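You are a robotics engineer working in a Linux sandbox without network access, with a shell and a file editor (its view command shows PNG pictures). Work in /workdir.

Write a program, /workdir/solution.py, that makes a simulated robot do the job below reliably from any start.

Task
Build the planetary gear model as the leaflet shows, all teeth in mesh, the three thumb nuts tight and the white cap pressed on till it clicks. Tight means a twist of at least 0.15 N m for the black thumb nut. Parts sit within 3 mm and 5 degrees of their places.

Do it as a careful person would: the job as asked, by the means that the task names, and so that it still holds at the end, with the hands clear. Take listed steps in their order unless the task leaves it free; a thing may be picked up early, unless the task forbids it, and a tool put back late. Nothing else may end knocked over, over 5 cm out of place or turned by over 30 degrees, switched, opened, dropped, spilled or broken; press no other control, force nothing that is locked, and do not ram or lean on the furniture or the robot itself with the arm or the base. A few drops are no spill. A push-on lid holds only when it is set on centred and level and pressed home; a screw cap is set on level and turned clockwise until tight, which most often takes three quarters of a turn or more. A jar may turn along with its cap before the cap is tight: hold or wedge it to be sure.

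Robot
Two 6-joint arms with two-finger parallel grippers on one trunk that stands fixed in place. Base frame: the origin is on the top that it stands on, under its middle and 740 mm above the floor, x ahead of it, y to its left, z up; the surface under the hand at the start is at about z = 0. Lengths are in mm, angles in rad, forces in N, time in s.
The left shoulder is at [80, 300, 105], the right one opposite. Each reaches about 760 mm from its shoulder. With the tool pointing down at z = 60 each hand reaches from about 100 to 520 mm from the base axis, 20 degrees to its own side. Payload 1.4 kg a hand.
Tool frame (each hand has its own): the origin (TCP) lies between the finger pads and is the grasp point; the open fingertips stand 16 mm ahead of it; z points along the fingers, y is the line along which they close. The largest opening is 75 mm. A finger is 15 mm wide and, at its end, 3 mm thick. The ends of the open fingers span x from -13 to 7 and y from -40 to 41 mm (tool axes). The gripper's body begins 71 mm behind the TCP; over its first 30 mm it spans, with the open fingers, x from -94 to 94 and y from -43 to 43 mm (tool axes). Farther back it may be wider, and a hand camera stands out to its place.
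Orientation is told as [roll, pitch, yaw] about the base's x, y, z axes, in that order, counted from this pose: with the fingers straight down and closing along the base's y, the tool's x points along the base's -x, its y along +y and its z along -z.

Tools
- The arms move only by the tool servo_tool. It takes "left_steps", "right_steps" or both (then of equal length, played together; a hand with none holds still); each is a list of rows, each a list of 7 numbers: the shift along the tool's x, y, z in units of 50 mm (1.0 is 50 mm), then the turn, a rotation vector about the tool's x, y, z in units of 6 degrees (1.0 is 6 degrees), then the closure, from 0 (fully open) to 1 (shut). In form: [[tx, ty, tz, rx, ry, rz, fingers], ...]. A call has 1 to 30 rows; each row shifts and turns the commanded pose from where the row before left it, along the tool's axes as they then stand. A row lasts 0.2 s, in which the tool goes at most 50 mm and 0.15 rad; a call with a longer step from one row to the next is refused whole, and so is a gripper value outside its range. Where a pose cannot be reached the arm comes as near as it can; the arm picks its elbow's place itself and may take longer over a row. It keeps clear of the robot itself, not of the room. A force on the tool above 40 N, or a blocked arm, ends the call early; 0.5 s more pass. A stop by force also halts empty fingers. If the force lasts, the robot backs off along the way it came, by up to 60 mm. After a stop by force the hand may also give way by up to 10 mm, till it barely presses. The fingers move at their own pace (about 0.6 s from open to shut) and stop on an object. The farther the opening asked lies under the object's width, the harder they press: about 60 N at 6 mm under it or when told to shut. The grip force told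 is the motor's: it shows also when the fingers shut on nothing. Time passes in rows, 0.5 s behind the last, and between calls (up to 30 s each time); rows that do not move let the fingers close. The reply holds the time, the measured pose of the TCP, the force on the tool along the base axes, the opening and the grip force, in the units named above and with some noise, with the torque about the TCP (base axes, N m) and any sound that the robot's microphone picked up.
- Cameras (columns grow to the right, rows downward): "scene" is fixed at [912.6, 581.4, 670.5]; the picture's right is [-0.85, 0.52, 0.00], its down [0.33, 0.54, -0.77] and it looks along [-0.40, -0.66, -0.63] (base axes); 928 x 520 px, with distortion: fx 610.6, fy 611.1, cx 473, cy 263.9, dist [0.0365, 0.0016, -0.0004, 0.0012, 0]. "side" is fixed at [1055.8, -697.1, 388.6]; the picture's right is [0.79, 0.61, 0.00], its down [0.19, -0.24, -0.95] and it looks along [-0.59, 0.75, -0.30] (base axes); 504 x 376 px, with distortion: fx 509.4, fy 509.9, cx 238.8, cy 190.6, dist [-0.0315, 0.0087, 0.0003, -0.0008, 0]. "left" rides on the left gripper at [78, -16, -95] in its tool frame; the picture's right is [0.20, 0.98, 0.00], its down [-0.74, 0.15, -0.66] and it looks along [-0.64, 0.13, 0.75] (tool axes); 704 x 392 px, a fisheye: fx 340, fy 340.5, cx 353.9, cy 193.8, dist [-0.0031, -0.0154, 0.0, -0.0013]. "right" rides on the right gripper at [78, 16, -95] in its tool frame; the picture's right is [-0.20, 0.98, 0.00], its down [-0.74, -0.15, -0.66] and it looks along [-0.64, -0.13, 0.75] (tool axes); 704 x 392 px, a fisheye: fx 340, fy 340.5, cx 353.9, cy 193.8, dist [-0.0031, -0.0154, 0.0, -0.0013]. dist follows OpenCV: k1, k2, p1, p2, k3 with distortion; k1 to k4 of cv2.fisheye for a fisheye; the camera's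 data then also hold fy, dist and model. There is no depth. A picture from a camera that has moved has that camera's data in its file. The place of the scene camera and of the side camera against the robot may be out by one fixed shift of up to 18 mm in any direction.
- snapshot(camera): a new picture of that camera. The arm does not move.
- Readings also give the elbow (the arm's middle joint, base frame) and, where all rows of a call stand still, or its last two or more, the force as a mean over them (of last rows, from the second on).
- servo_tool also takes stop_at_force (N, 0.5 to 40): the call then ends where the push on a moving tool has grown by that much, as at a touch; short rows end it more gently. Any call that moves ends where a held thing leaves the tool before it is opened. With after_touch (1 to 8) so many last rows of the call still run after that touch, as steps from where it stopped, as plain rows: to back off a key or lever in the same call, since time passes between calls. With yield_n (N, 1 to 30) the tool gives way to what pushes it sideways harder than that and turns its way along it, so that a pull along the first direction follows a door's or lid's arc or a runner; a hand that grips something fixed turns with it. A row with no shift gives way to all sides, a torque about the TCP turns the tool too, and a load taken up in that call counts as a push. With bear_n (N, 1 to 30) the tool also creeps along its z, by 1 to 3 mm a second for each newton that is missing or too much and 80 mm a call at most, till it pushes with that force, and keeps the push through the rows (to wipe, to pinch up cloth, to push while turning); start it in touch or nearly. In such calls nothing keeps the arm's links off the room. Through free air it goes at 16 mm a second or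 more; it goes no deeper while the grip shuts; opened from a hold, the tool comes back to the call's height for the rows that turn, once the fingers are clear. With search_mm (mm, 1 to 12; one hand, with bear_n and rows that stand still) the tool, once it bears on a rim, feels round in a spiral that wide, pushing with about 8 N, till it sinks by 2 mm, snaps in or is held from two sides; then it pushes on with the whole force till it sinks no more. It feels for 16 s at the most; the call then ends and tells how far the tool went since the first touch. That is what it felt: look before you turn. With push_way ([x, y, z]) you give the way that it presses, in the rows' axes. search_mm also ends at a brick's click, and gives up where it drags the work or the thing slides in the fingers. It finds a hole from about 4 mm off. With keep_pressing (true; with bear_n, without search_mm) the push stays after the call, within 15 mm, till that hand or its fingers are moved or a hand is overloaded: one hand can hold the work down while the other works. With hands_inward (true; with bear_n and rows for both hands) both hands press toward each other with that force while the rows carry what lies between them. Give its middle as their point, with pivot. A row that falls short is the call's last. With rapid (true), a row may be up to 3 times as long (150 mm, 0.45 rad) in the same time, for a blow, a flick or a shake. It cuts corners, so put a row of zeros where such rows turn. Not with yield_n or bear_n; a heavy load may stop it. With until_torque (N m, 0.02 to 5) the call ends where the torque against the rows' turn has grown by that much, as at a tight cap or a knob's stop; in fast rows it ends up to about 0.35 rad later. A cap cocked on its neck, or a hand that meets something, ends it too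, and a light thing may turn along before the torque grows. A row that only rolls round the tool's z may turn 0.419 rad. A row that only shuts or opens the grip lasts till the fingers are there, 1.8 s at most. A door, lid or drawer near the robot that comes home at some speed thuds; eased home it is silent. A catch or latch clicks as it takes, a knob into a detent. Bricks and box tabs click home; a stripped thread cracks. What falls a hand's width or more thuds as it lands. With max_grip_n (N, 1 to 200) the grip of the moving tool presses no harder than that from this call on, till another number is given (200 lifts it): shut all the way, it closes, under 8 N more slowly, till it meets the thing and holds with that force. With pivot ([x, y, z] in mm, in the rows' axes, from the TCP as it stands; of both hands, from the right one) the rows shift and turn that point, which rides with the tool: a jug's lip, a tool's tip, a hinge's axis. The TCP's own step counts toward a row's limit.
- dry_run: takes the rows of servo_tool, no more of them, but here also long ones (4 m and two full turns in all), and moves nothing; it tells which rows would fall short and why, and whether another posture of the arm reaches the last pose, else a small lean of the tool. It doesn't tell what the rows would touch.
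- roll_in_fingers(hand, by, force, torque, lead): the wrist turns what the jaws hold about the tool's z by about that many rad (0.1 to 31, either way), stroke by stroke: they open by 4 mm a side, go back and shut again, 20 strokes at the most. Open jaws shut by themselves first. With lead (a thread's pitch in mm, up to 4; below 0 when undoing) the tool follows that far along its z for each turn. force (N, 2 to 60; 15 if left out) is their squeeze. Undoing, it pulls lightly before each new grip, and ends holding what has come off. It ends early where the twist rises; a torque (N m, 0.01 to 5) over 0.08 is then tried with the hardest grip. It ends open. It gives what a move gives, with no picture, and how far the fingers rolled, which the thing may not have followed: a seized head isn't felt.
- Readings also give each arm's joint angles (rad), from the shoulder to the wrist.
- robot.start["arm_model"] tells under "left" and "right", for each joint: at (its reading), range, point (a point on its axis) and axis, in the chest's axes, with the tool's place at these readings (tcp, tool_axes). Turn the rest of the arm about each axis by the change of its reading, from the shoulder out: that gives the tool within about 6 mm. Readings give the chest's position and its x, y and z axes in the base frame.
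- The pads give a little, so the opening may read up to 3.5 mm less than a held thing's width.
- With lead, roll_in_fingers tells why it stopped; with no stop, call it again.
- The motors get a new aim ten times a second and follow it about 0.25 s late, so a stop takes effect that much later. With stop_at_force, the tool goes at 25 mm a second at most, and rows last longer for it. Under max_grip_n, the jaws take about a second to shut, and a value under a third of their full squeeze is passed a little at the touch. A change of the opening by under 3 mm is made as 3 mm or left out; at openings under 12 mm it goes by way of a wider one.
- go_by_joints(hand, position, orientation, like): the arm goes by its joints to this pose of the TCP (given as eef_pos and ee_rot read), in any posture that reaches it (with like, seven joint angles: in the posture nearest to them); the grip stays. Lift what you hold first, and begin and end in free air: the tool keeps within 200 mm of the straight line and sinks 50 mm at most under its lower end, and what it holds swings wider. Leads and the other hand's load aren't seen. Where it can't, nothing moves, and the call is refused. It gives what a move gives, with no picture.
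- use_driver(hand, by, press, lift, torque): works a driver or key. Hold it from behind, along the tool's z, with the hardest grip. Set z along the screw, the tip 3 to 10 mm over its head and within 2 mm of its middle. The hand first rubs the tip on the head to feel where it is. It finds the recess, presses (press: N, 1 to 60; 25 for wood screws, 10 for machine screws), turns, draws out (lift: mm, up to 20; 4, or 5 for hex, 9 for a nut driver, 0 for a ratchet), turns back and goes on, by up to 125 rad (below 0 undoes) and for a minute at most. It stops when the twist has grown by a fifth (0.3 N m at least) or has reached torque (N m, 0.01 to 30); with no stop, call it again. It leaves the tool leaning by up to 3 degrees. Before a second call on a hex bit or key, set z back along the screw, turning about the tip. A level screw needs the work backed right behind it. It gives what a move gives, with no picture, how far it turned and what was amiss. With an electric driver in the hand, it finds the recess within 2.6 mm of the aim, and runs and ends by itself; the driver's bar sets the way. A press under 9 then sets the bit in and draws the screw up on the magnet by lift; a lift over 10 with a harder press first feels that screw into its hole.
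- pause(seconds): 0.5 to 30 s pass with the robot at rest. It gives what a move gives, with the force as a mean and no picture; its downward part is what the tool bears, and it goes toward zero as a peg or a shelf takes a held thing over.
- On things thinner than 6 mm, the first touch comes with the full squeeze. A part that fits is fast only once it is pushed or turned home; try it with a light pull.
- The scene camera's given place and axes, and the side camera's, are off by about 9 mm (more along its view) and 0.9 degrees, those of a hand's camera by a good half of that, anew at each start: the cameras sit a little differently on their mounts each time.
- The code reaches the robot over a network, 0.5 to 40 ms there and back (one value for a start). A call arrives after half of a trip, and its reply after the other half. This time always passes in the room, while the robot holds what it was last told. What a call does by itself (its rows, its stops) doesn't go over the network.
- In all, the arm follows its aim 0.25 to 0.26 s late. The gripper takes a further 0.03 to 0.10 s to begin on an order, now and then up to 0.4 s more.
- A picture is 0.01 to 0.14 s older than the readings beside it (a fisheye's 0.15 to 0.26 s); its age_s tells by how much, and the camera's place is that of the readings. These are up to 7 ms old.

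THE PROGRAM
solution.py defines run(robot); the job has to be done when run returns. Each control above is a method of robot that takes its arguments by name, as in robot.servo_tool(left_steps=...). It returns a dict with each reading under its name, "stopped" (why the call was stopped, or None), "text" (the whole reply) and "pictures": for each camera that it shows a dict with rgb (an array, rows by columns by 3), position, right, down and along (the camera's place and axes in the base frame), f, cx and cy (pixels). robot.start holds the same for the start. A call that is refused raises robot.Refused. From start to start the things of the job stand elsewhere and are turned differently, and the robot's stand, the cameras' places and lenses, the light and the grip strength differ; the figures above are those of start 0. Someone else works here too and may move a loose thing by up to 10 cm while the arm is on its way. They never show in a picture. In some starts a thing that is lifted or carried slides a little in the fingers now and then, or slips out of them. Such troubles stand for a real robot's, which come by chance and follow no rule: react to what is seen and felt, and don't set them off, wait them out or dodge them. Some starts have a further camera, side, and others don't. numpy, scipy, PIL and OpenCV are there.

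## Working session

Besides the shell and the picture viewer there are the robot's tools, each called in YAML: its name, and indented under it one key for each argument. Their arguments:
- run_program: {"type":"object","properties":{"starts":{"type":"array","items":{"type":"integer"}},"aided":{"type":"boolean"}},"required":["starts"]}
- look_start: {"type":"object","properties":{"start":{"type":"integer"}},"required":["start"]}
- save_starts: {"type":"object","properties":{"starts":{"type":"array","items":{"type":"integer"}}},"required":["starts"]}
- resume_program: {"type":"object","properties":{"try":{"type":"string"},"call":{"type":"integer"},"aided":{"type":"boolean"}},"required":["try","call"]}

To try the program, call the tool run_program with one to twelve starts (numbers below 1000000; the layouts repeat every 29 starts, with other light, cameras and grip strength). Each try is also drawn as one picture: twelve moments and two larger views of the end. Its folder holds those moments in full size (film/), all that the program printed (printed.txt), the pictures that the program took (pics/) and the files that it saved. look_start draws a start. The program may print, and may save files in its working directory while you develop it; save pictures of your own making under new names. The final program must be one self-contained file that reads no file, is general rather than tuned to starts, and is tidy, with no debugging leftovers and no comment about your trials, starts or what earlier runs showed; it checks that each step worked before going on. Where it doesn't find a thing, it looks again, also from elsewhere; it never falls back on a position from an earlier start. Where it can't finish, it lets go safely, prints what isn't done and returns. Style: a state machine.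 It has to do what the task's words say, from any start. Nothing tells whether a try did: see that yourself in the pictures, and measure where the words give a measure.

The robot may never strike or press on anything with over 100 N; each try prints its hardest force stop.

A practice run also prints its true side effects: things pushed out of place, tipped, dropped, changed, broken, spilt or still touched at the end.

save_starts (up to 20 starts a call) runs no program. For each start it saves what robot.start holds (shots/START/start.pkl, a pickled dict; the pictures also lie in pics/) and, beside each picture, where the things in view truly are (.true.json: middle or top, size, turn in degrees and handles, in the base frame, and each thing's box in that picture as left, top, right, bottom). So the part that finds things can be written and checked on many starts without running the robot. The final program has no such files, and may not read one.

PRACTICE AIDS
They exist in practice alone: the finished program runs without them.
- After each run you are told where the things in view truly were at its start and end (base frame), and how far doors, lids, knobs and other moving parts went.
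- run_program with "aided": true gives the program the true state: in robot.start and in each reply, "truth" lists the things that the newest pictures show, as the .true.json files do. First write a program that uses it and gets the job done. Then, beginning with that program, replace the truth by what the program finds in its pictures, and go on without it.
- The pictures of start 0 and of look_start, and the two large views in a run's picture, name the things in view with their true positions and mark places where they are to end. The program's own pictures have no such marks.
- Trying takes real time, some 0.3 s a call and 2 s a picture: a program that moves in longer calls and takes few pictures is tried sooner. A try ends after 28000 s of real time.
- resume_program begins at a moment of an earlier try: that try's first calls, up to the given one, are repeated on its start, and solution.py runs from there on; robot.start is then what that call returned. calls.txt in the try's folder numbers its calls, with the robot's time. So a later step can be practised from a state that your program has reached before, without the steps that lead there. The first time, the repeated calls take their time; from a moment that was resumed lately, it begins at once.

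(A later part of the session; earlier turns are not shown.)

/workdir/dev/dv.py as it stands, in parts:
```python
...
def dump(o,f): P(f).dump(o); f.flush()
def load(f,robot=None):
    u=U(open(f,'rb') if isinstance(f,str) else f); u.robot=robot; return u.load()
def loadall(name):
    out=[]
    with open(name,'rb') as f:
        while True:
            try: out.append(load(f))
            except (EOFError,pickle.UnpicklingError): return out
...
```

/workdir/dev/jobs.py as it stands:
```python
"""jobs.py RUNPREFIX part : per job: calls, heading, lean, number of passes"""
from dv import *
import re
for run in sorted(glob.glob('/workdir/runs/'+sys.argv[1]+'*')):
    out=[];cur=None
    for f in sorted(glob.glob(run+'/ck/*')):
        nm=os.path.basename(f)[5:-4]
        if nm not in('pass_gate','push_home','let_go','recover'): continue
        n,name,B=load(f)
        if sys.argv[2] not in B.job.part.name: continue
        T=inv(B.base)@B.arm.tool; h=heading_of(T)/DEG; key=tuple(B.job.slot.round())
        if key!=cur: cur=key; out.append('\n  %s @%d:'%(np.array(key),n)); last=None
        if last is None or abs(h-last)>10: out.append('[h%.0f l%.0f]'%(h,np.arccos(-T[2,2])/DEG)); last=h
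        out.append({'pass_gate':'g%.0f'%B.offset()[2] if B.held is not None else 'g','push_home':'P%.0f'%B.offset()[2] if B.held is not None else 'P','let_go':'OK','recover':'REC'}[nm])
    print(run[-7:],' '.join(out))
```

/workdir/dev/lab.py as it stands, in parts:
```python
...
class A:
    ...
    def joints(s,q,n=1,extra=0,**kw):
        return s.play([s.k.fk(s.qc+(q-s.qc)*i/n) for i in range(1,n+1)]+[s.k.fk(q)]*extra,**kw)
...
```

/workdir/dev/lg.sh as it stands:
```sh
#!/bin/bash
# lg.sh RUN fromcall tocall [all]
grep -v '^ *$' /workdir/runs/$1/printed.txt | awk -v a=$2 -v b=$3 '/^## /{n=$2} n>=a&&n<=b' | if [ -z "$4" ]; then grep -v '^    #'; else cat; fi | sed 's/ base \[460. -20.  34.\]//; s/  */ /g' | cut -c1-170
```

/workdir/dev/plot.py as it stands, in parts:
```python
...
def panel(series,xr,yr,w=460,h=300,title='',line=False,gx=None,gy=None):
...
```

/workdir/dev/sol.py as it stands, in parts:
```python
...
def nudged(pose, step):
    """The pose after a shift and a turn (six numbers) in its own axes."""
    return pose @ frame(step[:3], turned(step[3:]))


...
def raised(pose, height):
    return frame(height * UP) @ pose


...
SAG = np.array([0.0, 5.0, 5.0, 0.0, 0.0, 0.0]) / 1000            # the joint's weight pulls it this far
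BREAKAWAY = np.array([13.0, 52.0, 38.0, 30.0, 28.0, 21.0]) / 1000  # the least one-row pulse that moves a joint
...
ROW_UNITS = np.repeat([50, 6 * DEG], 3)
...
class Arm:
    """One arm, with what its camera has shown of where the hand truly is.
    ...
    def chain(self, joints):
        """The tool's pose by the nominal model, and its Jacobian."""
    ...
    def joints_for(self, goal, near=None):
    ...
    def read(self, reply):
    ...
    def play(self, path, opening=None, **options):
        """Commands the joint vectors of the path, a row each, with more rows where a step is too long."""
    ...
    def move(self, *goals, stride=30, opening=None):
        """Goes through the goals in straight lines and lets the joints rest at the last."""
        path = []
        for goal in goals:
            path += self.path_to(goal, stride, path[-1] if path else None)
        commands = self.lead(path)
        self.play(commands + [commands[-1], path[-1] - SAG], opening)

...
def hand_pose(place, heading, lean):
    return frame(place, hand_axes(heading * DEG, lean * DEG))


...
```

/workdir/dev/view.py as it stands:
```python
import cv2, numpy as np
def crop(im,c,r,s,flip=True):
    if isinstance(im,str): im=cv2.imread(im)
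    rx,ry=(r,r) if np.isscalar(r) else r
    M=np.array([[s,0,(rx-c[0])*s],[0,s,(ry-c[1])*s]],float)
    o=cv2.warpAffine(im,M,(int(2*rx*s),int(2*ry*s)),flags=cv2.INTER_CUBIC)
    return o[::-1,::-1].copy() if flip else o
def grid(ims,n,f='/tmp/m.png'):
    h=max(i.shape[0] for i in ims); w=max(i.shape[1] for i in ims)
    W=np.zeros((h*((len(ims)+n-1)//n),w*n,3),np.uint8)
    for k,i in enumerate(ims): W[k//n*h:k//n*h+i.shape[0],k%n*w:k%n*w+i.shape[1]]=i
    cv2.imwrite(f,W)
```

```bash
cd /workdir; f() { dev/lg.sh $1 $2 $3 | grep -v '^##\|settle' | sed 's/ base .*//; s/ w [0-9.]*//' | cut -c1-135; }; echo 18; f 022_start18 430 497; echo 22; f 022_start22 510 579; echo 23; f 022_start23 590 678; echo 21; f 022_start21 390 457
```

```text
18
 => 438 off [-0.86 -0.09 7.31] tip [2.03 1.57] yaw -0.9 F [-3.9 -2.9 -1.4] TRUE [ 0.5 -0.03] z 5.6 yaw 52.0 tilt 2
 => 443 off [ 0.13 -0.12 5.52] tip [-0.33 -0.01] yaw -1.0 F [-1.6 -0.7 -0.1] TRUE [-0.5 -0.03] z 4.6 yaw 52.0 tilt 1
 => 448 off [ 0.15 -0.03 4.88] tip [-0.24 -0.59] yaw -0.9 F [-1.8 -0.4 -0.4] TRUE [-0.5 -0.03] z 4.6 yaw 52.0 tilt 1
 => 453 off [0.12 0.02 3.26] tip [ 0.43 -1.29] yaw -1.3 F [-3.2 -2.5 -0.4] TRUE [-0.5 -0.03] z 2.6 yaw 51.0 tilt 2
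 => 458 off [0.11 0.14 3.21] tip [ 0.22 -1.42] yaw -1.3 F [-2.9 -2.7 -0.6] TRUE [-0.5 -0.03] z 1.6 yaw 51.0 tilt 2
 [459] stopped in row 10 (right hand): the arm was blocked (hand on something outside); the commanded pose is now the measured one
 => 463 off [0.24 0.26 3.16] tip [-0.48 -1.8 ] yaw -1.4 F [1.3 1.3 3.3] TRUE [ 0.5 -0.03] z 1.6 yaw 51.0 tilt 2
 [464] stopped in row 8 (right hand): the arm was blocked (hand on something outside); the commanded pose is now the measured one
 => 468 off [0.35 0.24 3.11] tip [-0.6 -1.9] yaw -1.3 F [-4.4 -3.7 -0.5] TRUE [ 0.5 -0.03] z 1.6 yaw 51.0 tilt 2
push_home: the planet gear does not go home
 => 492 off [ 1.78 -3.09 1.46] tip [-0.32 -1.04] yaw 0.8 F [ 0.6 -0.1 2.5] TRUE [ 0.5 -0.03] z 1.6 yaw 46.0 tilt 2
 => 497 off [ 1.55 -2.85 1.53] tip [ 0.03 -0.08] yaw 0.3 F [-5.7 -4.5 -0.7] TRUE [ 0.5 -0.03] z 2.6 yaw 46.0 tilt 1
 => 501 released TRUE [ 0.5 -0.03] z 2.6 yaw 46.0 tilt 1
22
 => 515 off [-0.91 -0.9 10.26] tip [2.05 1.52] yaw -0.5 F [3. 1.8 0.6] TRUE [-1. -1.] z 8.6 yaw 103.0 tilt 2
 => 518 off [-0.44 -0.27 7. ] tip [1.21 1. ] yaw -0.7 F [ 5.8 4.8 -0.4] TRUE [ 0. -0.] z 5.6 yaw 103.0 tilt 1
 => 523 off [-0.42 -0.35 5.58] tip [-0.36 -0.05] yaw -0.6 F [0.8 1.6 1.6] TRUE [ 0. -1.] z 4.6 yaw 103.0 tilt 1
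 => 528 off [-0.39 -0.37 5.39] tip [-0.49 -0.04] yaw -0.6 F [1.2 0.1 0.5] TRUE [ 0. -1.] z 4.6 yaw 103.0 tilt 1
 => 533 off [-0.53 -0.41 4.44] tip [-0.81 0.3 ] yaw -0.8 F [1.6 2.4 1.6] TRUE [-1. -1.] z 3.6 yaw 103.0 tilt 1
 => 538 off [-0.43 -0.38 4.04] tip [-1.02 0.32] yaw -0.8 F [0.3 0.9 2. ] TRUE [-1. -1.] z 2.6 yaw 103.0 tilt 1
 [539] stopped in row 11 (right hand): the arm was blocked (hand on something outside); the commanded pose is now the measured one
 => 543 off [-0.69 -0.39 3.71] tip [-1.07 0.25] yaw -0.9 F [1.2 0.9 4.5] TRUE [-1. -1.] z 2.6 yaw 103.0 tilt 2
 [544] stopped in row 9 (right hand): the arm was blocked (hand on something outside); the commanded pose is now the measured one
 => 548 off [-0.6 -0.35 3.48] tip [-1.02 0.18] yaw -0.8 F [-1.6 -0.3 3.3] TRUE [-1. -1.] z 2.6 yaw 103.0 tilt 2
push_home: the planet gear does not go home
 => 574 off [-0.55 0.02 3.08] tip [0.14 0.07] yaw 1.1 F [-0.2 -1.8 2.5] TRUE [-1. -0.] z 2.6 yaw 102.0 tilt 0
 => 579 off [-0.37 0.12 2.9 ] tip [ 0.15 -0.05] yaw 1.2 F [-1.9 -2.5 -0.1] TRUE [-1. -0.] z 2.6 yaw 102.0 tilt 0
 => 583 released TRUE [-1. -0.] z 2.6 yaw 102.0 tilt 0
23
 => 596 off [ 0.56 0.43 13.17] tip [0.54 0.3 ] yaw -0.4 F [-0.4 0.6 -0.9] TRUE [1. 1.] z 12.6 yaw 99.0 tilt 0
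 => 601 off [-0.35 -0.47 3.31] tip [1.44 1.03] yaw -0.4 F [-1.8 -2.1 -2.3] TRUE [ 0. -0.] z 2.6 yaw 99.0 tilt 1
 => 606 off [-0.76 -0.26 3.28] tip [0.56 0.33] yaw -0.4 F [-2.9 -0.5 -1.8] TRUE [ 0. -0.] z 2.6 yaw 99.0 tilt 0
 => 611 off [-0.86 -0.35 3.28] tip [0.23 0.12] yaw -0.5 F [-2. -0.7 -1.3] TRUE [ 0. -0.] z 2.6 yaw 99.0 tilt 0
 => 616 off [-0.71 -0.29 3.2 ] tip [0.27 0.13] yaw -0.5 F [-1.4 -0.4 -1.1] TRUE [ 0. -0.] z 2.6 yaw 99.0 tilt 0
 => 621 off [-0.29 -0.2 3.19] tip [0.32 0.12] yaw -0.3 F [-1.2 -1.7 -0.6] TRUE [ 0. -0.] z 2.6 yaw 99.0 tilt 0
 [622] stopped in row 12 (right hand): the arm was blocked; the commanded pose is now the measured one
 => 626 off [-0.51 -0.26 3.13] tip [ 0.27 -0.1 ] yaw -0.3 F [-2.9 -2.1 1.2] TRUE [ 0. -0.] z 2.6 yaw 99.0 tilt 0
 [627] stopped in row 9 (right hand): the force on the tool passed its limit at 44 N (the readings are from after the stop); the comman
 => 631 off [-0.61 -0.18 3.18] tip [ 0.42 -0.13] yaw -0.3 F [-2.7 -3.5 2.2] TRUE [ 0. -0.] z 2.6 yaw 99.0 tilt 0
push_home: the planet gear does not go home
 => 653 off [-1.05 -0.45 3.27] tip [0.6 0.2] yaw -1.2 F [ 0. -0.8 2.8] TRUE [ 0. -0.] z 2.6 yaw 98.0 tilt 0
 => 658 off [-0.81 -0.41 3.21] tip [0.59 0.24] yaw -0.9 F [-4.2 -2.5 0.7] TRUE [ 0. -0.] z 2.6 yaw 98.0 tilt 0
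 => 663 off [-0.7 -0.29 3.18] tip [0.46 0.26] yaw -0.9 F [-4.2 -2.7 2.1] TRUE [ 0. -0.] z 2.6 yaw 99.0 tilt 0
 => 668 off [-0.77 -0.27 3.18] tip [0.43 0.24] yaw -0.8 F [-3. -1.6 2.2] TRUE [ 0. -0.] z 2.6 yaw 99.0 tilt 0
 => 673 off [-0.9 -0.18 3.13] tip [0.47 0.29] yaw -0.8 F [-2.7 -2.7 0.9] TRUE [ 0. -0.] z 2.6 yaw 99.0 tilt 0
 [674] stopped in row 10 (right hand): the arm was blocked; the commanded pose is now the measured one
 => 678 off [-0.76 -0.28 2.99] tip [0.32 0.44] yaw -1.0 F [-3.7 -3.1 1.6] TRUE [ 0. -0.] z 2.6 yaw 99.0 tilt 0
 => 682 released TRUE [ 0. -0.] z 2.6 yaw 98.0 tilt 0
21
 => 396 off [-0.01 0.03 8.98] tip [1.98 2.05] yaw -1.4 F [-2.8 -1.6 -1.6] TRUE [-0.5 0.97] z 7.6 yaw 52.0 tilt 3
 => 401 off [ 0.67 -0.01 7.14] tip [-0.62 -0.13] yaw -1.2 F [-0.9 -0.4 0.1] TRUE [-0.5 -0.03] z 6.6 yaw 51.0 tilt 1
 => 406 off [0.62 0.04 6.96] tip [-0.55 -0.24] yaw -1.4 F [-1.9 -1.1 0.9] TRUE [ 0.5 -0.03] z 6.6 yaw 51.0 tilt 1
 => 411 off [0.59 0.12 5.92] tip [-0.46 -1.14] yaw -1.8 F [-2. -1. 0.1] TRUE [ 0.5 -0.03] z 4.6 yaw 51.0 tilt 1
 => 416 off [0.45 0.27 5.28] tip [-0.46 -1.82] yaw -2.2 F [-1.6 -1.2 -0.3] TRUE [ 1.5 -0.03] z 3.6 yaw 51.0 tilt 2
 [417] stopped in row 10 (right hand): the arm was blocked (hand on something outside); the commanded pose is now the measured one
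 => 421 off [0.36 0.36 4.53] tip [-0.36 -2.43] yaw -2.6 F [-1.3 -1.1 1.9] TRUE [ 0.5 -0.03] z 2.6 yaw 50.0 tilt 3
 [422] stopped in row 8 (right hand): the arm was blocked (hand on something outside); the commanded pose is now the measured one
 => 426 off [0.33 0.46 4.14] tip [-0.68 -2.93] yaw -3.0 F [-4.8 -3.1 0.6] TRUE [ 0.5 -0.03] z 2.6 yaw 50.0 tilt 3
push_home: the planet gear does not go home
 => 452 off [-0.17 0.11 2.67] tip [ 0.04 -0.21] yaw -10.6 F [-2.9 -3.7 -0.6] TRUE [-0.5 -0.03] z 2.6 yaw 34.0 tilt 0
 => 457 off [0.38 0.24 2.87] tip [-0.7 0.52] yaw -3.3 F [-2.3 -2.9 0.7] TRUE [ 0.5 -0.03] z 2.6 yaw 42.0 tilt 1
 => 461 released TRUE [ 0.5 -0.03] z 2.6 yaw 34.0 tilt 0
```

```bash
cd /workdir/dev; python jobs.py 022 carrier | cut -c1-420;  python jobs.py 022 ring\ g | cut -c1-330; cd ..; f() { dev/lg.sh $1 $2 $3 | grep -v '^## [0-9]* line' | sed 's/ base .*//; s/ w [0-9.]*//; s/carrier .0 0. t=.*//' | cut -c1-135; };  f 022_start23 731 930
```

```text
start16 
  [0 0] @789: [h0 l23] g69 g43 P28 OK
start17 
  [0 0] @1389: [h0 l25] g66 g46 g43 P22 OK
start18 
  [0 0] @879: [h-0 l24] g42 g42 g39 P27 OK
start19 
  [0 0] @1099: [h0 l22] g66 P25 OK
start20 
  [0 0] @1012: [h0 l24] g68 g46 P26 OK
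start21 
  [0 0] @1040: [h0 l28] g69 g68 g69 g67 g67 g68 g68 g69 REC g66 g65 g68 g67 g66 g71 g68 g71 REC g69 g68 g69 g68 g67 g66 g67 g71 REC g67 g70 g55 g55 g55 g55 g55 g56 g55 g56 REC g57 g55 g56 REC REC
start22 
  [0 0] @729: [h0 l24] g44 g41 g40 g41 g41 g43 g40 g40 P20 OK
start23 
  [0 0] @810: [h1 l26] g68 g43 g46 g43 g43 g43 g44 g45 g44 REC g66 g44 g46 g44 g43 g43 g43 g44 g43 REC g66 g67 g67 g66 g43 g45 g42 g43 g43 g44 g42 g44 REC g55 g55 g55 g55 g55
start16 
  [0 0] @707: [h31 l19] g23 g23 P2 OK
start17 
  [0 0] @1313: [h33 l21] g22 P7 OK
start18 
  [0 0] @742: [h29 l18] g22 P3 OK
start19 
  [0 0] @758: [h29 l20] g18 g21 g22 g19 g23 g26 P0 OK
start20 
  [0 0] @886: [h28 l22] g21 g23 P0 OK
start21 
  [0 0] @840: [h29 l16] g25 g22 P4 OK
start22 
  [0 0] @641: [h29 l21] g20 P1 OK
start23 
  [0 0] @721: [h29 l19] g21 P3 OK
## 731 let_go ring gear [0 0] t=883 real=1948
 => 735 released TRUE [0. 0.] z 0.6 yaw 125.0 tilt 0
## 735 choose_job ring gear [0 0] t=887 real=1955
## 735 change_arms 
 settle True 2 [-2.23 -1.86 -1.84] [ 0.08 0.56 -0.88] q2 1.91
 settle True 1 [-2.18 -1.4 -1.47] [ 0.41 0.51 -0.64] q2 1.86
## 767 find_part 
## 770 take_part 
 settle False 12 [-0.93 -1.5 -0.51] [-0.5 -0.8 -0.73] q2 2.21
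## 790 carry_part 
 => 793 off [ 3.81 0.43 79.82] tip [-0.86 0.2 ] yaw -0.1 F [-0.5 1.2 -1.1] TRUE [-7. 1.] z 78.6 yaw 90.0 tilt 1
 => 796 off [ 1.19 3.18 68.09] tip [ 0.08 -0.56] yaw -0.3 F [-0.1 -1. 0.1] TRUE [-10. 4.] z 67.6 yaw 90.0 tilt 0
 settle False 12 [-0.85 -1.07 -5.6 ] [-0.13 -0.74 -0.17] q2 0.93
 => 810 off [ 0.83 0.6 67.91] tip [0.26 0.44] yaw 0.4 F [-0.3 -0.4 0.1] TRUE [-10. 1.] z 67.6 yaw 91.0 tilt 1
## 810 pass_gate 
 => 815 off [ 1.72 2.9 49.94] tip [ 1.81 -0.96] yaw 0.6 F [ 0.6 -0.7 0.8] TRUE [-9. 3.] z 48.6 yaw 91.0 tilt 2
 settle False 12 [-1.11 -1.27 -4.08] [-0.77 -0.77 -0.41] q2 1.03
 => 829 off [ 1.4 1.23 43.33] tip [ 0.36 -0.46] yaw 0.4 F [-0.5 -1.2 1. ] TRUE [-9. 2.] z 43.6 yaw 91.0 tilt 0
 settle False 12 [-1.06 -1.1 -3.53] [-0.45 -0.9 -0.34] q2 1.03
 => 843 off [ 1.47 1.13 43.14] tip [ 0.61 -0.15] yaw 0.4 F [ 0.3 0.4 -0.5] TRUE [-9. 1.] z 42.6 yaw 91.0 tilt 0
 settle False 12 [-1.2 -1.29 -3.54] [-0.45 -0.89 -0.43] q2 1.03
 => 857 off [ 1.47 1.11 43.25] tip [ 0.61 -0.18] yaw 0.5 F [-0.1 -1.1 0.7] TRUE [-9. 1.] z 43.6 yaw 91.0 tilt 0
 settle False 12 [-1.22 -1.17 -3.8 ] [-0.54 -0.84 -0.44] q2 1.03
 => 871 off [ 1.72 0.97 43.23] tip [ 0.5 -0.19] yaw 0.4 F [ 0. -0.9 0.3] TRUE [-9. 1.] z 43.6 yaw 91.0 tilt 0
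## 871 pass_gate 
 => 876 off [ 2.05 1.07 40.53] tip [ 0.84 -0.09] yaw 0.4 F [-1.3 -0.3 0.2] TRUE [-9. 1.] z 40.6 yaw 91.0 tilt 1
 settle False 12 [-0.77 -1.4 -3.16] [-0.74 -0.81 0.04] q2 1.03
 => 890 off [ 1.51 1.44 42.74] tip [ 0.53 -0.47] yaw 0.1 F [-0.7 -0.4 0.1] TRUE [-9. 2.] z 42.6 yaw 90.0 tilt 0
 settle False 12 [-1.36 -1.18 -5.66] [-0.67 -0.76 -0.05] q2 1.03
 => 904 off [ 1.77 0.93 45.37] tip [ 0.18 -0.24] yaw 0.0 F [-1.5 -0.7 -0.7] TRUE [-9. 1.] z 45.6 yaw 90.0 tilt 0
 settle False 12 [-1.02 -0.78 -5.73] [-0.45 -0.85 0.04] q2 1.03
 => 918 off [ 1.22 0.6 45.27] tip [0.52 0.05] yaw -0.0 F [-0.3 -1.3 -0.3] TRUE [-9. 1.] z 45.6 yaw 90.0 tilt 0
 settle False 12 [-1.48 -1.42 -5.85] [-0.65 -0.74 -0.05] q2 1.03
 => 932 off [ 1.95 1.09 45.67] tip [ 0.18 -0.28] yaw 0.0 F [-0.4 -0.6 -0.3] TRUE [-9. 2.] z 45.6 yaw 90.0 tilt 0
```

```bash
cd /workdir/dev; cat > tapl.py <<'E'
"""tapl.py RUN side a b : for each tap: pulse, rest command and motion in mrad"""
from dv import *
run=glob.glob('/workdir/runs/'+sys.argv[1])[0]; side=sys.argv[2]; a,b=int(sys.argv[3]),int(sys.argv[4])
n0,name,B=load(sorted(glob.glob(run+'/ck/*'))[0]); arm=B.arms[side=='left']; cmd=arm.command.copy()
np.set_printoptions(precision=0,formatter={'float':lambda x:'%4.0f'%x})
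for n,name,kw,e in loadall(run+'/log.pkl'):
    if side+'_steps' not in kw: continue
    cs=[]
    for r in kw[side+'_steps']: cmd=nudged(cmd,np.array(r[:6])*ROW_UNITS); cs.append(cmd)
    q0=arm.joints; arm.read(e)
    if a<=n<=b and kw.get('rapid') and len(cs)<=3:
        qs=[arm.joints_for(c,q0) for c in cs]
        print(n,'pulse',(qs[0]-q0+SAG)*1e3,'rest',(qs[-1]-q0+SAG)*1e3,'moved',(arm.joints-q0)*1e3)
    if e['stopped']: cmd=arm.chain(arm.joints)[0]; print('stop',n)
    if n>b: break
E
python tapl.py 022_start23 left 816 860 | cut -c1-150; python - <<'E'
from dv import *
for s in range(16,24):
    n,name,B=load(sorted(glob.glob('/workdir/runs/022_start%d/ck/*'%s))[-1])
    for a in B.arms: print(s,a.side,(a.breakaway/BREAKAWAY).round(2).tolist())
E
```

```text
816 pulse [  35  -61   55  -83   -1   -1] rest [   3  -36   78  -65    0    0] moved [   1  -12   57  -54   -2    2]
817 pulse [  33  -65   49  -76    0   -0] rest [   2  -27   45  -35    0   -0] moved [   1  -17   34  -30    0   -0]
818 pulse [  39  -52    1   54   47   -0] rest [   4   -4    0    2    5    0] moved [   4   -1    1    1   12    0]
819 pulse [  31  -57   -0   57   -0    0] rest [   2   -4    2    0    0    0] moved [   1   -1    2    7    0   -2]
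820 pulse [  30  -62    0  -29    1    0] rest [   2   -3   -0   -2   -0   -0] moved [  -0   -4   -1   -5    0   -0]
821 pulse [  30    0    0   -0    0    0] rest [   2    1   -1    1    0    1] moved [   0    0    0    0    0    0]
822 pulse [  30    0   -0    0    0    0] rest [   2    1   -1    1    0    1] moved [   0   -1    1   -1    0    0]
823 pulse [  30   -0    0   -0    0    0] rest [   1   -0    0    0   -1    0] moved [  -0    1   -1    1   -0   -0]
824 pulse [  30   -1    1   -1    0    0] rest [   2    0   -1    1    0   -0] moved [   0    0    0    0    0    0]
825 pulse [  30   -0    0   -0    0    0] rest [   2    0   -1    1    0   -0] moved [   0   -1    1   -1    0    0]
826 pulse [  30    0   -1    0    0    0] rest [   2   -1    2   -2   -0    0] moved [  -0   -0    0    0    0   -0]
827 pulse [  31    0   -0    0    0    0] rest [   2    1   -1    1    0    1] moved [   0    0   -0    0   -0    0]
830 pulse [  -0    1   -1    1  -49   -0] rest [  -0   -1    2   -2   -5   -1] moved [  -3    0    0    0   -7    0]
831 pulse [  31    0    0    0    0    0] rest [   2   -1    1   -1   -0   -0] moved [   0    1   -1    0   -0   -0]
832 pulse [  31    0   -1    1    0    0] rest [   2   -1    2   -1    0    0] moved [   0   -1    2   -1   -0    0]
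833 pulse [  31    1   -1    1    0    0] rest [   2    0   -0    0    0    0] moved [   0    0   -0    0   -0    0]
834 pulse [  30    0   -1    1    0    0] rest [   2   -0    1   -1    0   -0] moved [   0    1   -1    1    0   -0]
835 pulse [  30    0   -0    0    0    0] rest [   1   -0    1   -1    0   -1] moved [  -0    0   -0   -0   -0    0]
836 pulse [  30    0   -1    1    0   -0] rest [   2   -0    1   -1    0    0] moved [  -0   -0    0    0    0   -0]
837 pulse [  30    0   -0    0    0    0] rest [   2   -1    1   -1    0    0] moved [   0   -0   -0   -0   -0    0]
838 pulse [  30    1   -1    1    0   -0] rest [   2   -0    0   -0    0    0] moved [   0   -0    0   -1    0   -0]
839 pulse [  30    0    0   -0    1    0] rest [   1    0   -0    0   -0    0] moved [   0    0   -0    1   -0    0]
840 pulse [  30    1   -1    1   -0    0] rest [   1   -0    0   -0   -0    0] moved [  -0   -0   -0   -0   -0    0]
841 pulse [  30    1   -1    1    0    0] rest [   2   -0    1   -0    0    0] moved [   0   -0    0   -1    0   -0]
844 pulse [  30   -0    1   -1    0    0] rest [   1    1   -1    1   -0    0] moved [   0    0   -0   -0   -0    0]
845 pulse [  30   -0    1   -1    0    0] rest [   1    1   -1    1    0    1] moved [   0    0    0    0    0    0]
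846 pulse [  30   -1    1   -1    0    0] rest [   2    1   -2    1    0    1] moved [   0    0   -0   -0   -0    0]
847 pulse [  30   -0    1   -0    0   -0] rest [   1   -0    0    0   -1    0] moved [  -0   -0    0    0    0   -0]
848 pulse [  30   -1    1   -1    0    0] rest [   2    0   -1    1    0    1] moved [  -0    0   -0   -0    0    0]
849 pulse [  30   -0    0   -0    0    0] rest [   2    0   -0    0    1    0] moved [  -0   -0    0    0    0   -0]
850 pulse [  31   -1    1   -1    0    0] rest [   2    1   -2    1   -0    0] moved [   0   -0    0    0   -0    0]
851 pulse [  30   -0    1   -1    0    0] rest [   2    1   -1    1    0    1] moved [   0    0   -1    0    0   -0]
852 pulse [  30   -0    0   -0   -0   -0] rest [   2    1   -1    1    0    1] moved [  -0   -0    1   -0    0    0]
853 pulse [  30   -1    1   -1    0    0] rest [   2   -0    1   -1    1    0] moved [   0    0    0    0    0    0]
854 pulse [  30   -0    1   -1    0    0] rest [   2   -0    1   -0    1    1] moved [   0    0    0    0    0    0]
855 pulse [  30   -0    0   -0    0    0] rest [   2   -0    0   -0    1    0] moved [  -0   -0    0    0    0   -0]
858 pulse [  30   -0    1   -1   -0    0] rest [   1    1   -1    1   -0    0] moved [  -0    0   -0   -0   -0    0]
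859 pulse [  30   -0    0   -0    0   -0] rest [   2    1   -2    1    0    0] moved [   0   -0   -0    0    0   -0]
860 pulse [  30    0   -0   -0   -0   -0] rest [   2    0   -0    0    1    0] moved [   0    0    0    0    0    0]
16 right [[1.84, 1.01, 1.0, 0.61, 1.01, 0.97], [1.35, 0.94, 0.5, 1.27, 1.15, 1.0]]
16 left [[1.76, 1.56, 1.71, 0.81, 1.74, 1.79], [0.84, 1.54, 1.22, 1.24, 0.5, 0.64]]
17 right [[1.76, 1.11, 1.16, 0.84, 1.28, 1.38], [1.02, 1.09, 0.5, 1.58, 1.1, 0.67]]
17 left [[1.52, 1.54, 1.71, 1.03, 1.74, 1.79], [1.56, 1.68, 1.42, 1.73, 1.16, 1.02]]
18 right [[1.65, 1.68, 1.0, 1.73, 0.77, 1.36], [1.08, 0.5, 1.01, 0.5, 1.74, 1.67]]
18 left [[1.82, 1.46, 1.71, 1.4, 1.74, 1.79], [1.36, 1.34, 1.35, 0.83, 0.6, 0.5]]
19 right [[0.97, 1.14, 1.62, 0.97, 1.46, 0.5], [1.91, 0.93, 0.5, 1.15, 0.86, 1.79]]
19 left [[1.51, 1.58, 1.71, 0.9, 1.74, 1.79], [0.79, 1.52, 1.71, 0.56, 0.5, 0.5]]
20 right [[1.54, 1.68, 0.95, 1.73, 1.31, 1.14], [1.46, 0.57, 0.5, 1.21, 0.61, 1.19]]
20 left [[1.59, 1.58, 1.71, 1.27, 1.74, 1.79], [1.69, 1.68, 1.3, 1.73, 0.83, 0.52]]
21 right [[1.85, 1.53, 1.0, 1.5, 0.59, 0.82], [0.96, 0.5, 1.29, 0.82, 1.73, 1.61]]
21 left [[1.28, 1.47, 0.51, 1.11, 1.35, 0.61], [1.91, 1.27, 1.55, 1.27, 0.61, 1.79]]
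22 right [[1.24, 1.68, 1.0, 1.4, 0.93, 0.91], [1.04, 0.53, 0.5, 0.83, 1.74, 1.68]]
22 left [[1.21, 1.29, 1.71, 1.27, 1.74, 1.79], [1.83, 1.68, 0.81, 1.73, 0.5, 0.5]]
23 right [[1.72, 1.68, 1.0, 1.46, 1.1, 1.15], [1.8, 0.77, 0.73, 1.0, 1.74, 1.16]]
23 left [[0.93, 0.8, 1.71, 0.5, 1.74, 0.84], [1.91, 1.68, 0.55, 1.73, 1.24, 1.68]]
```

```bash
cd /workdir/dev; cat > tapd.py <<'E'
"""collect taps before any stop"""
from dv import *
D=[]
for run in sorted(glob.glob('/workdir/runs/'+sys.argv[1]+'*')):
  L=loadall(run+'/log.pkl'); cks=sorted(glob.glob(run+'/ck/*')); marks=[(int(os.path.basename(f)[:4]),os.path.basename(f)[5:-4]) for f in cks]
  for side in('left','right'):
    n0,name,B=load(cks[0]); arm=B.arms[side=='left']; cmd=arm.command.copy(); prev=np.zeros(6)
    for n,name,kw,e in L:
        if side+'_steps' not in kw: continue
        if e['stopped']: break
        cs=[]
        for r in kw[side+'_steps']: cmd=nudged(cmd,np.array(r[:6])*ROW_UNITS); cs.append(cmd)
        q0=arm.joints; arm.read(e)
        if kw.get('rapid') and len(cs)==2 and q0[1]>0:
            qs=[arm.joints_for(c,q0) for c in cs]; T=arm.chain(q0)[0]
            st=[m for k,m in marks if k<n][-1]
            D.append(dict(run=int(run.split('start')[-1]),side=side,n=n,q=q0,pulse=qs[0]-q0+SAG,rest=qs[1]-q0+SAG,moved=arm.joints-q0,prev=prev,state=st,z=T[2,3],r=norm(T[:2,3]-arm.pivots[0,:2]),F=arm.force))
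        prev=arm.joints-q0
pickle.dump(D,open('/tmp/taps.pkl','wb')); print(len(D))
E
python tapd.py 022; cat plot.py | head -30
```

```text
5865
import cv2,numpy as np
def panel(series,xr,yr,w=460,h=300,title='',line=False,gx=None,gy=None):
    im=np.full((h,w,3),255,'u1'); f=lambda x,y:(int((x-xr[0])/(xr[1]-xr[0])*(w-1)),int((1-(y-yr[0])/(yr[1]-yr[0]))*(h-1)))
    def ticks(r,g):
        g=g or 10**np.floor(np.log10((r[1]-r[0])/3)); return np.arange(np.ceil(r[0]/g)*g,r[1],g)
    for x in ticks(xr,gx): cv2.line(im,f(x,yr[0]),f(x,yr[1]),(220,)*3); cv2.putText(im,'%g'%round(x,4),(f(x,0)[0],h-2),0,.3,(0,0,0))
    for y in ticks(yr,gy): cv2.line(im,f(xr[0],y),f(xr[1],y),(220,)*3); cv2.putText(im,'%g'%round(y,4),(0,f(0,y)[1]),0,.3,(0,0,0))
    C=[(200,0,0),(0,0,220),(0,150,0),(0,150,200),(180,0,180),(0,0,0),(150,150,0)]
    for i,(X,Y) in enumerate(series):
        P=[f(x,y) for x,y in zip(X,Y)]
        for p in P: cv2.circle(im,p,2,C[i%7],-1)
        if line: cv2.polylines(im,[np.array(P)],False,C[i%7])
    cv2.putText(im,title,(30,14),0,.5,(0,0,0)); cv2.rectangle(im,(0,0),(w-1,h-1),(0,0,0)); return im
```

```bash
cd /workdir/dev; cat > tapp.py <<'E'
from dv import *
from plot import panel
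from view import grid
D=pickle.load(open('/tmp/taps.pkl','rb'))
ims=[]
for side in ('left','right'):
  for j in range(6):
    S=[]
    for r in (16,17,18,20,21,22,23):
        d=[x for x in D if x['run']==r and x['side']==side and abs(x['pulse'][j])>.004 and x['state'] in('line_up','take_part') and abs(x['rest'][j])<.012]
        S.append(([x['pulse'][j]*1e3 for x in d],[x['moved'][j]*1e3 for x in d]))
    w=[50,120,100,90,90,70][j]
    ims.append(panel(S,(-w,w),(-30,30),w=500,h=300,title='%s j%d'%(side,j),gx=10 if w<80 else 20,gy=10))
grid(ims,3)
E
python tapp.py
```

```text
(no output)
```

View /tmp/m.png

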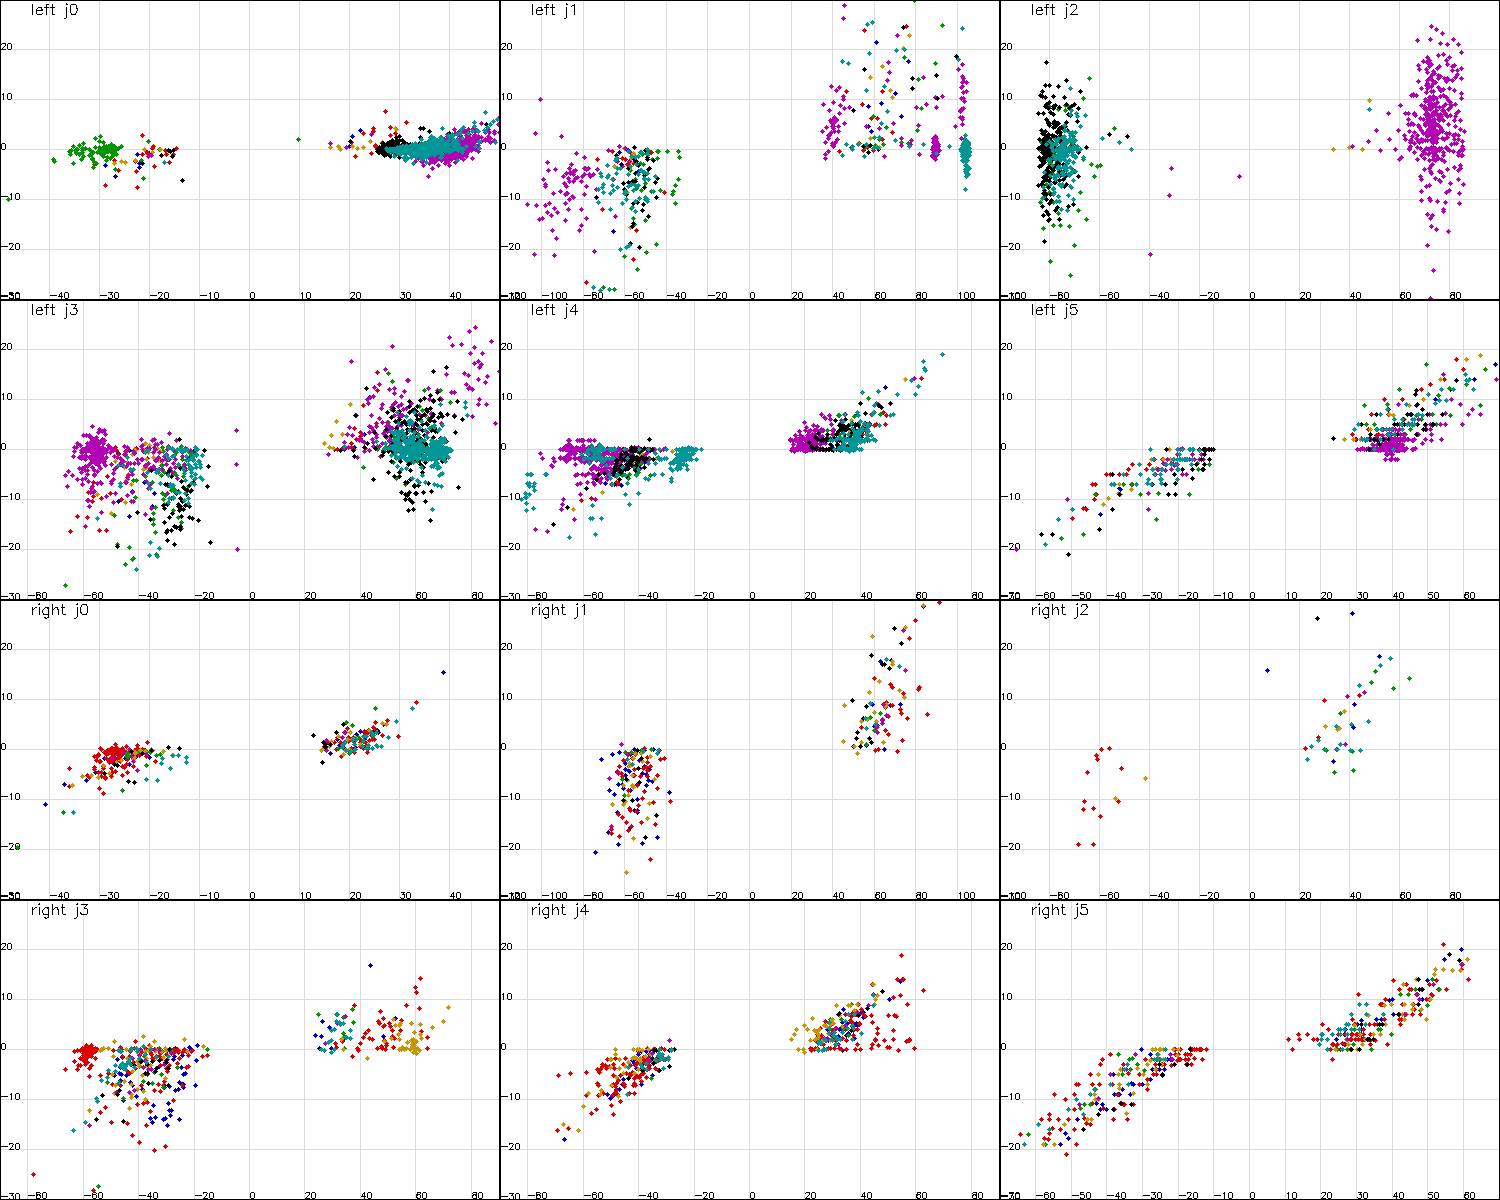

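```bash
cd /workdir/dev; cat > sync2.py <<'E'
"""per state: mean of (commanded joints - measured + SAG) at the ends of 'move' calls, mrad"""
from dv import *
run=glob.glob('/workdir/runs/'+sys.argv[1])[0]; side=sys.argv[2]; a,b=int(sys.argv[3]),int(sys.argv[4])
n0,name,B=load(sorted(glob.glob(run+'/ck/*'))[0]); arm=B.arms[side=='left']; cmd=arm.command.copy()
np.set_printoptions(precision=0,formatter={'float':lambda x:'%4.0f'%x})
for n,name,kw,e in loadall(run+'/log.pkl'):
    if side+'_steps' not in kw: continue
    for r in kw[side+'_steps']: cmd=nudged(cmd,np.array(r[:6])*ROW_UNITS)
    arm.read(e)
    if a<=n<=b and not kw.get('rapid') and len(kw[side+'_steps'])>int(sys.argv[5]):
        try: q=arm.joints_for(cmd,arm.joints)
        except Trouble: print(n,'unreach'); continue
        T=arm.chain(arm.joints)[0]
        print(n,'%2d'%len(kw[side+'_steps']),(q-arm.joints+SAG)*1e3,'q',arm.joints*100,'at',T[:3,3],'F',arm.force,'M',arm.moment*100)
    if e['stopped']: cmd=arm.chain(arm.joints)[0]; print('stop',n)
    if n>b: break
E
python sync2.py 022_start23 left 0 900 4 | cut -c1-150 | head -70
```

```text
17 11 [  -6   -0    3  -10   -3  -10] q [ -66   15  186  123  157    1] at [ 250  448   81] F [   1    1   -1] M [  -4    5    1]
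20  6 [  -0    4   -2    4    4   -2] q [ -35    6  168  122  157   -0] at [ 331  399  141] F [   2   -0   -1] M [  -2    3    2]
21 16 [   2    5   -6   -2   -8  -11] q [  13   18  170   95  120  -84] at [ 418  222  109] F [  -3   -0   -2] M [   2    4    5]
24  7 [   2    7   -5   11   -7  -15] q [  21   42  143  113  104 -123] at [ 446  169  100] F [  -3   -0   -2] M [   2   -3    5]
27  9 [   3   -1    9    2   11   13] q [  41    4  183   92  142  -37] at [ 357  160  116] F [   0    1    1] M [  -2    3  -12]
30 10 [  -3    7   -7   14    4   10] q [   8   11  161  117  159    5] at [ 377  277  146] F [  -2    0   -1] M [  -4   -6   -6]
31 14 [ -17   19  -12   16  -22  -20] q [ -88  -36  147  123  159    2] at [ 223  503  317] F [   1   -3   -5] M [   6   -5    9]
238 20 [   6   16   -1    6   13   12] q [ 149  -36  146  124  156   -1] at [  78   42  318] F [   3    2   -2] M [  -5    1  -10]
240  8 [  -1   10    5    2    9  -12] q [ 154  -45  153  137  194  -36] at [ 141   98  311] F [  -0    0    1] M [   1   11    1]
241  7 [  -2   13    8  -15   -7   -6] q [ 133  -58  187  112  182  -54] at [ 173  101  255] F [   1    1    0] M [   7    0    5]
243  6 [   2   -7    1    0   -0   -4] q [ 133  -56  187  112  182  -53] at [ 174   99  252] F [   0   -0    0] M [ -22   -5    2]
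245 20 [   5    3   12  -11   -6  -11] q [ 147   -0  146  100  193  -40] at [ 172  -55  256] F [   0   -1    1] M [  18    7   20]
247  7 [   3    2    3   14    6    6] q [ 157   12  106  129  199  -31] at [ 141  -58  316] F [   0    2   -2] M [  -6    5   -2]
248  5 [ -11   -6   27  -33  -38   26] q [ 151  -34  143  128  161   -3] at [  83   44  317] F [  -2   -2    6] M [  12   -8    0]
249 14 [  -8  -10   15  -14  -21  -14] q [   1  -33  144  126  159    1] at [ 321  301  315] F [   0   -0    1] M [   3    2    5]
251 14 [   6   13    9  -21   19   12] q [ 149  -36  145  127  155   -1] at [  77   46  318] F [   1    1    0] M [  14   -1  -13]
253  8 [   2   -3    5    2   10  -14] q [ 158  -33  148  135  199  -30] at [ 137   67  309] F [   1   -1    1] M [   0    9   -1]
254  7 [  -1   10    6  -10   -2   -3] q [ 140  -47  182  109  189  -46] at [ 170   72  254] F [  -0    0    1] M [   5    2    4]
256  6 [   3    1    0    1    1   -0] q [ 140  -47  182  108  188  -46] at [ 170   73  254] F [  -1   -1    0] M [ -10  -14   -2]
258 15 [   6   -3   14  -11   -7   -8] q [ 145  -10  155   99  191  -42] at [ 174  -32  257] F [  -1   -1    1] M [ -12   -9    6]
260  7 [   6    0    3   15   11    8] q [ 156    2  117  127  197  -33] at [ 143  -36  317] F [   1   -1    0] M [  -5    2   -8]
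261  5 [ -10   -6   26  -27  -35   26] q [ 151  -34  143  128  160   -3] at [  82   43  318] F [  -2   -3    6] M [  11   -8    3]
262 14 [ -16   -8   17  -13  -26  -21] q [   2  -34  144  126  160    2] at [ 321  299  316] F [   3   -2    6] M [   4    9   13]
265  5 [   6   18   18  -29    1   18] q [   7   10  159  121  159    4] at [ 370  281  152] F [   1    1    3] M [   1   13   -6]
266 13 [   1   19  -17   17   -0   -6] q [  68   68   97   98  161    5] at [ 464  -21  119] F [  -6    5   -4] M [  -9   -2    4]
269 10 [  -0   22  -20   22   10   14] q [  63   76   83  114  193   71] at [ 495   23  118] F [  -7    6   -4] M [  -5   -3   -7]
272 16 [  -5   29  -20   14  -12  -16] q [  63   63  105   96  128  -52] at [ 454  -20  120] F [ -10    5   -4] M [   0   -2    7]
275 14 [   1    3    5    2    4    4] q [  34   92   68  115  157   -2] at [ 556  124   79] F [  -7    1   -3] M [   0   -8    1]
278  7 [  -3  -18    6   -9    2    2] q [  34   90   91   98  157   -2] at [ 552  127   31] F [   7   -3    1] M [   2    9   -5]
284  7 [  -0   42   -0    0   -0    2] q [  34   89   94   95  158   -3] at [ 553  128   25] F [  -3    1    2] M [   5    5    3]
285  6 [  -0   40   -0   -0    2   -1] q [  34   89   94   95  157   -3] at [ 553  128   25] F [  -2    1    4] M [  -1    3   -3]
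289 13 [  -4   32    6  -21    5   -0] q [  59   79   80  117  157   -2] at [ 479   22  105] F [  -4    3   -0] M [   2   12    1]
292  7 [  -3   14    2   -4    8   -3] q [  58   80   84  113  157   -2] at [ 481   22   91] F [  -2    1   -1] M [  -2    6   -2]
296  7 [  -1   28    3   -2    1   -0] q [  59   87   83  113  158   -2] at [ 481   23   60] F [  -8    5   -2] M [  -2   -1   -3]
315  7 [  -1   53    1   -3    1    0] q [  58   85   90  107  158   -2] at [ 482   23   54] F [ -11    6    2] M [  -6   -9   -2]
320 12 [  -4  147  111   46   -6   -3] q [  59   81  105   95  158   -2] at [ 478   25   32] F [   3   -3   27] M [  -5   -6    1]
326  7 [   0   -1   -8    9   -0    1] q [  58   81   94  103  158   -2] at [ 482   23   60] F [   0    1   -2] M [  -1   -5    1]
329 13 [  -3   23    5  -15   -4    1] q [  47   17  180   80  158   -2] at [ 381  138   85] F [  -4    1    1] M [   8    5   -1]
332  7 [  -0    2    8  -12   -3   -2] q [  48   19  194   65  158   -2] at [ 375  140   44] F [   2   -1    1] M [   3    4   -1]
335  5 [   0    3    9  -10   -2    2] q [  48   20  196   62  158   -2] at [ 376  139   37] F [   0    0   -0] M [   3    1   -1]
337  6 [  -0  -11    1    4   -0   -0] q [  48   23  196   61  158   -2] at [ 376  139   29] F [   1   -1   -0] M [  -1    0    1]
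338  5 [   1  -10    2    3    2    0] q [  48   22  192   65  158   -2] at [ 377  139   38] F [   2   -1   -2] M [   0    4    2]
341 12 [   1   10   32   -0    3   -9] q [  67   83   73  116  157   -1] at [ 468  -20  108] F [   3   -3    2] M [  -5   -4    7]
344 11 [   1    7    9   -8    4   -5] q [  67   87   80  112  157   -1] at [ 463  -17   72] F [  -4    3   -2] M [  -2    3    1]
351  7 [  -1   34    3    3   -0    0] q [  67   92   80  111  157   -1] at [ 462  -17   44] F [  -3    4    2] M [   2    3    3]
356 12 [   0   37   42    2    2    2] q [  67   87   91  103  157   -1] at [ 461  -17   43] F [   7   -5   11] M [   5    0   -1]
361 12 [   0   84   61   21    2    3] q [  67   87   91  102  157   -1] at [ 461  -17   42] F [   0   -0   14] M [   2    0   -4]
367  7 [   1    9    5    5    1    0] q [  67   87   77  113  157   -1] at [ 464  -20   75] F [  -4    3   -1] M [  -2   -4    1]
370 15 [   0    1    4    9   -7   -8] q [   7   11  161  117  160    7] at [ 377  279  147] F [   1   -0   -1] M [   5    0    7]
371 14 [  -4   21  -13   21  -13  -12] q [ -90  -37  147  123  158    1] at [ 222  505  318] F [   0   -2   -3] M [   4   -6    7]
739 20 [  26   21   -3    6   20   23] q [ 147  -37  146  124  155   -2] at [  82   43  319] F [   2    2    2] M [   2    2  -10]
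741  8 [  13   16   -5    5   13   -4] q [ 149  -49  158  135  191  -41] at [ 149  107  307] F [   0    0   -1] M [  -3    8    0]
742  7 [  -1   14   -6   -7  -18   -4] q [ 129  -60  191  110  180  -58] at [ 180  107  249] F [  -1   -1   -0] M [   1    0    2]
745  6 [   6    0   -0   -4    7   -0] q [ 128  -60  191  109  179  -58] at [ 180  106  249] F [  -2    0    1] M [ -15   10   -1]
747 20 [  14    6    0   -6    8   -5] q [ 145   -5  153   96  192  -42] at [ 177  -48  253] F [   1   -1    2] M [  23   19   14]
749  7 [  12   11  -27   27    6   11] q [ 154    5  118  123  198  -35] at [ 150  -49  309] F [   2    3   -6] M [ -11    0   -8]
750  5 [   4   -1    8   10  -33   35] q [ 150  -34  145  124  160   -4] at [  87   38  319] F [   0   -2    5] M [  -5  -10    1]
751 14 [  -6    0    1   20  -26  -10] q [   1  -35  145  123  160    1] at [ 325  302  318] F [   1   -3    3] M [   2   -6   12]
753 14 [  11   20   -3    9   14   17] q [ 149  -37  146  124  156   -2] at [  79   42  320] F [   2    1    0] M [  -4    0  -13]
755  8 [   7   11   -9    4    5  -13] q [ 153  -37  152  132  197  -34] at [ 147   75  306] F [   0    1   -0] M [  -4    8    0]
756  7 [   5   13  -10   -7  -11   -1] q [ 136  -49  186  106  187  -49] at [ 179   78  248] F [  -2    0    0] M [   7   -1    7]
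758  6 [   8    2   -1    7    4    0] q [ 135  -49  186  105  187  -49] at [ 179   76  250] F [  -2   -2    1] M [  39   27   15]
760 15 [  14    8   -2   -7    6   -3] q [ 143  -13  161   96  192  -43] at [ 179  -25  253] F [  -0   -2    3] M [  39   24   16]
762  7 [  14    9  -23   25    9   12] q [ 154   -3  127  122  198  -34] at [ 151  -26  308] F [   1    1   -2] M [  -3    3   -7]
763  5 [   3   -3   13   13  -37   33] q [ 150  -34  144  124  161   -3] at [  87   36  320] F [  -0   -2    6] M [  -6  -17   -2]
764 14 [  -2   -6    9   23  -24  -10] q [   0  -34  145  123  159    1] at [ 327  303  319] F [   2   -2    2] M [   0  -10   10]
767  5 [  15   15   19  -22    5   22] q [   6   10  160  120  159    4] at [ 371  284  152] F [   2    1    3] M [  -3    8   -9]
768  7 [  12   20   10  -10   -1   13] q [   9   -5  205   68  163    7] at [ 382  276   88] F [  -2   -1    2] M [   0   11    1]
771  7 [   3   -3    6   -1  -12   -1] q [   8   -2  218   52  162    5] at [ 376  280   46] F [   2   -2   -1] M [   3    9   11]
774  5 [   4   -6   10    0  -10   -1] q [   8   -0  220   49  162    6] at [ 378  280   38] F [   1   -1    1] M [  -1    4    2]
```

```bash
cd /workdir; cat > solution.py <<'E'
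import sys; sys.path.insert(0,'/workdir/dev')
from dv import *
np.set_printoptions(precision=1,suppress=True,linewidth=200)
def bias(arm,tag):
    """mean of (my aim - joints) over symmetric excursions, mrad"""
    mid=arm.joints.copy(); e=[]
    for s in (1,-1):
        arm.play([mid+s*0.12*np.array([1,-1,-1,1,1,1])]*2+list(np.linspace(mid+s*0.12*np.array([1,-1,-1,1,1,1]),mid,6))+[mid]); e.append(arm.aim-arm.joints+SAG)
    print(tag,arm.side,'bias',np.mean(e,0)*1e3,'band',(e[0]-e[1])*500)
def short(o): return ' | '.join(l for l in o['text'].split('\n') if not l.startswith(('right_','chest','left_elbow','left_gr')))[:700]
def gbj(robot,arm,T):
    rot=Rotation.from_matrix(T[:3,:3]@np.diag([-1.,1,-1])).as_euler('xyz')
    o=robot.go_by_joints(hand=arm.side,position=T[:3,3].tolist(),orientation=rot.tolist()); arm.read(o); return o
def run(robot):
    L,R=Arm(robot,'left'),Arm(robot,'right')
    L.move(hand_pose((420,330,200),10,20)); R.move(hand_pose((420,-330,200),-10,20))
    bias(L,'start'); bias(R,'start')
    for rows in ([[0,0,0,0,0,0,0]],[[0,0,-1,0,0,0,0]],[[0,0,20,0,0,0,0]]):
        try:
            o=robot.dry_run(left_steps=rows); print('DRY',{k:v for k,v in o.items() if k!='text'}.keys(),o['text'][:500])
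        except robot.Refused as x: print('refused',x)
    print('cmd',L.command[:3,3],'meas',L.chain(L.joints)[0][:3,3])
    T=L.command.copy(); q=L.joints.copy(); t=robot.pause(seconds=.5)['time_s']
    try:
        o=gbj(robot,L,T); print('GBJ',short(o),'dt',o['time_s']-t,'moved',(L.joints-q)*1e3,'aim-joints',(L.aim-L.joints)*1e3)
    except robot.Refused as x: print('refused',x)
    bias(L,'after gbj, my command kept'); bias(R,'after gbj')
    T=raised(L.command,30); o=gbj(robot,L,T); L.command=T; L.aim=L.joints_for(T); print('GBJ2',short(o),'aim-joints',(L.aim-L.joints)*1e3)
    bias(L,'after gbj2, command=given')
    for k in range(3):
        q=L.joints.copy(); print('before stop: aim-joints L',(L.aim-L.joints)*1e3,'R',(R.aim-R.joints)*1e3)
        o=robot.servo_tool(left_steps=[[0,0,-0.01,0,0,0,0]]*20,stop_at_force=0.5); L.read(o); R.read(o); print('STOP',short(o),'moved',(L.joints-q)*1e3)
        if o['stopped']:
            for a in (L,R): a.aim=a.joints; a.command=a.chain(a.joints)[0]
        else: L.command=nudged(L.command,np.array([0,0,-10,0,0,0.])); L.aim=L.joints_for(L.command)
        bias(L,'after stop'); bias(R,'after stop')
E
```

```text
(no output)
```

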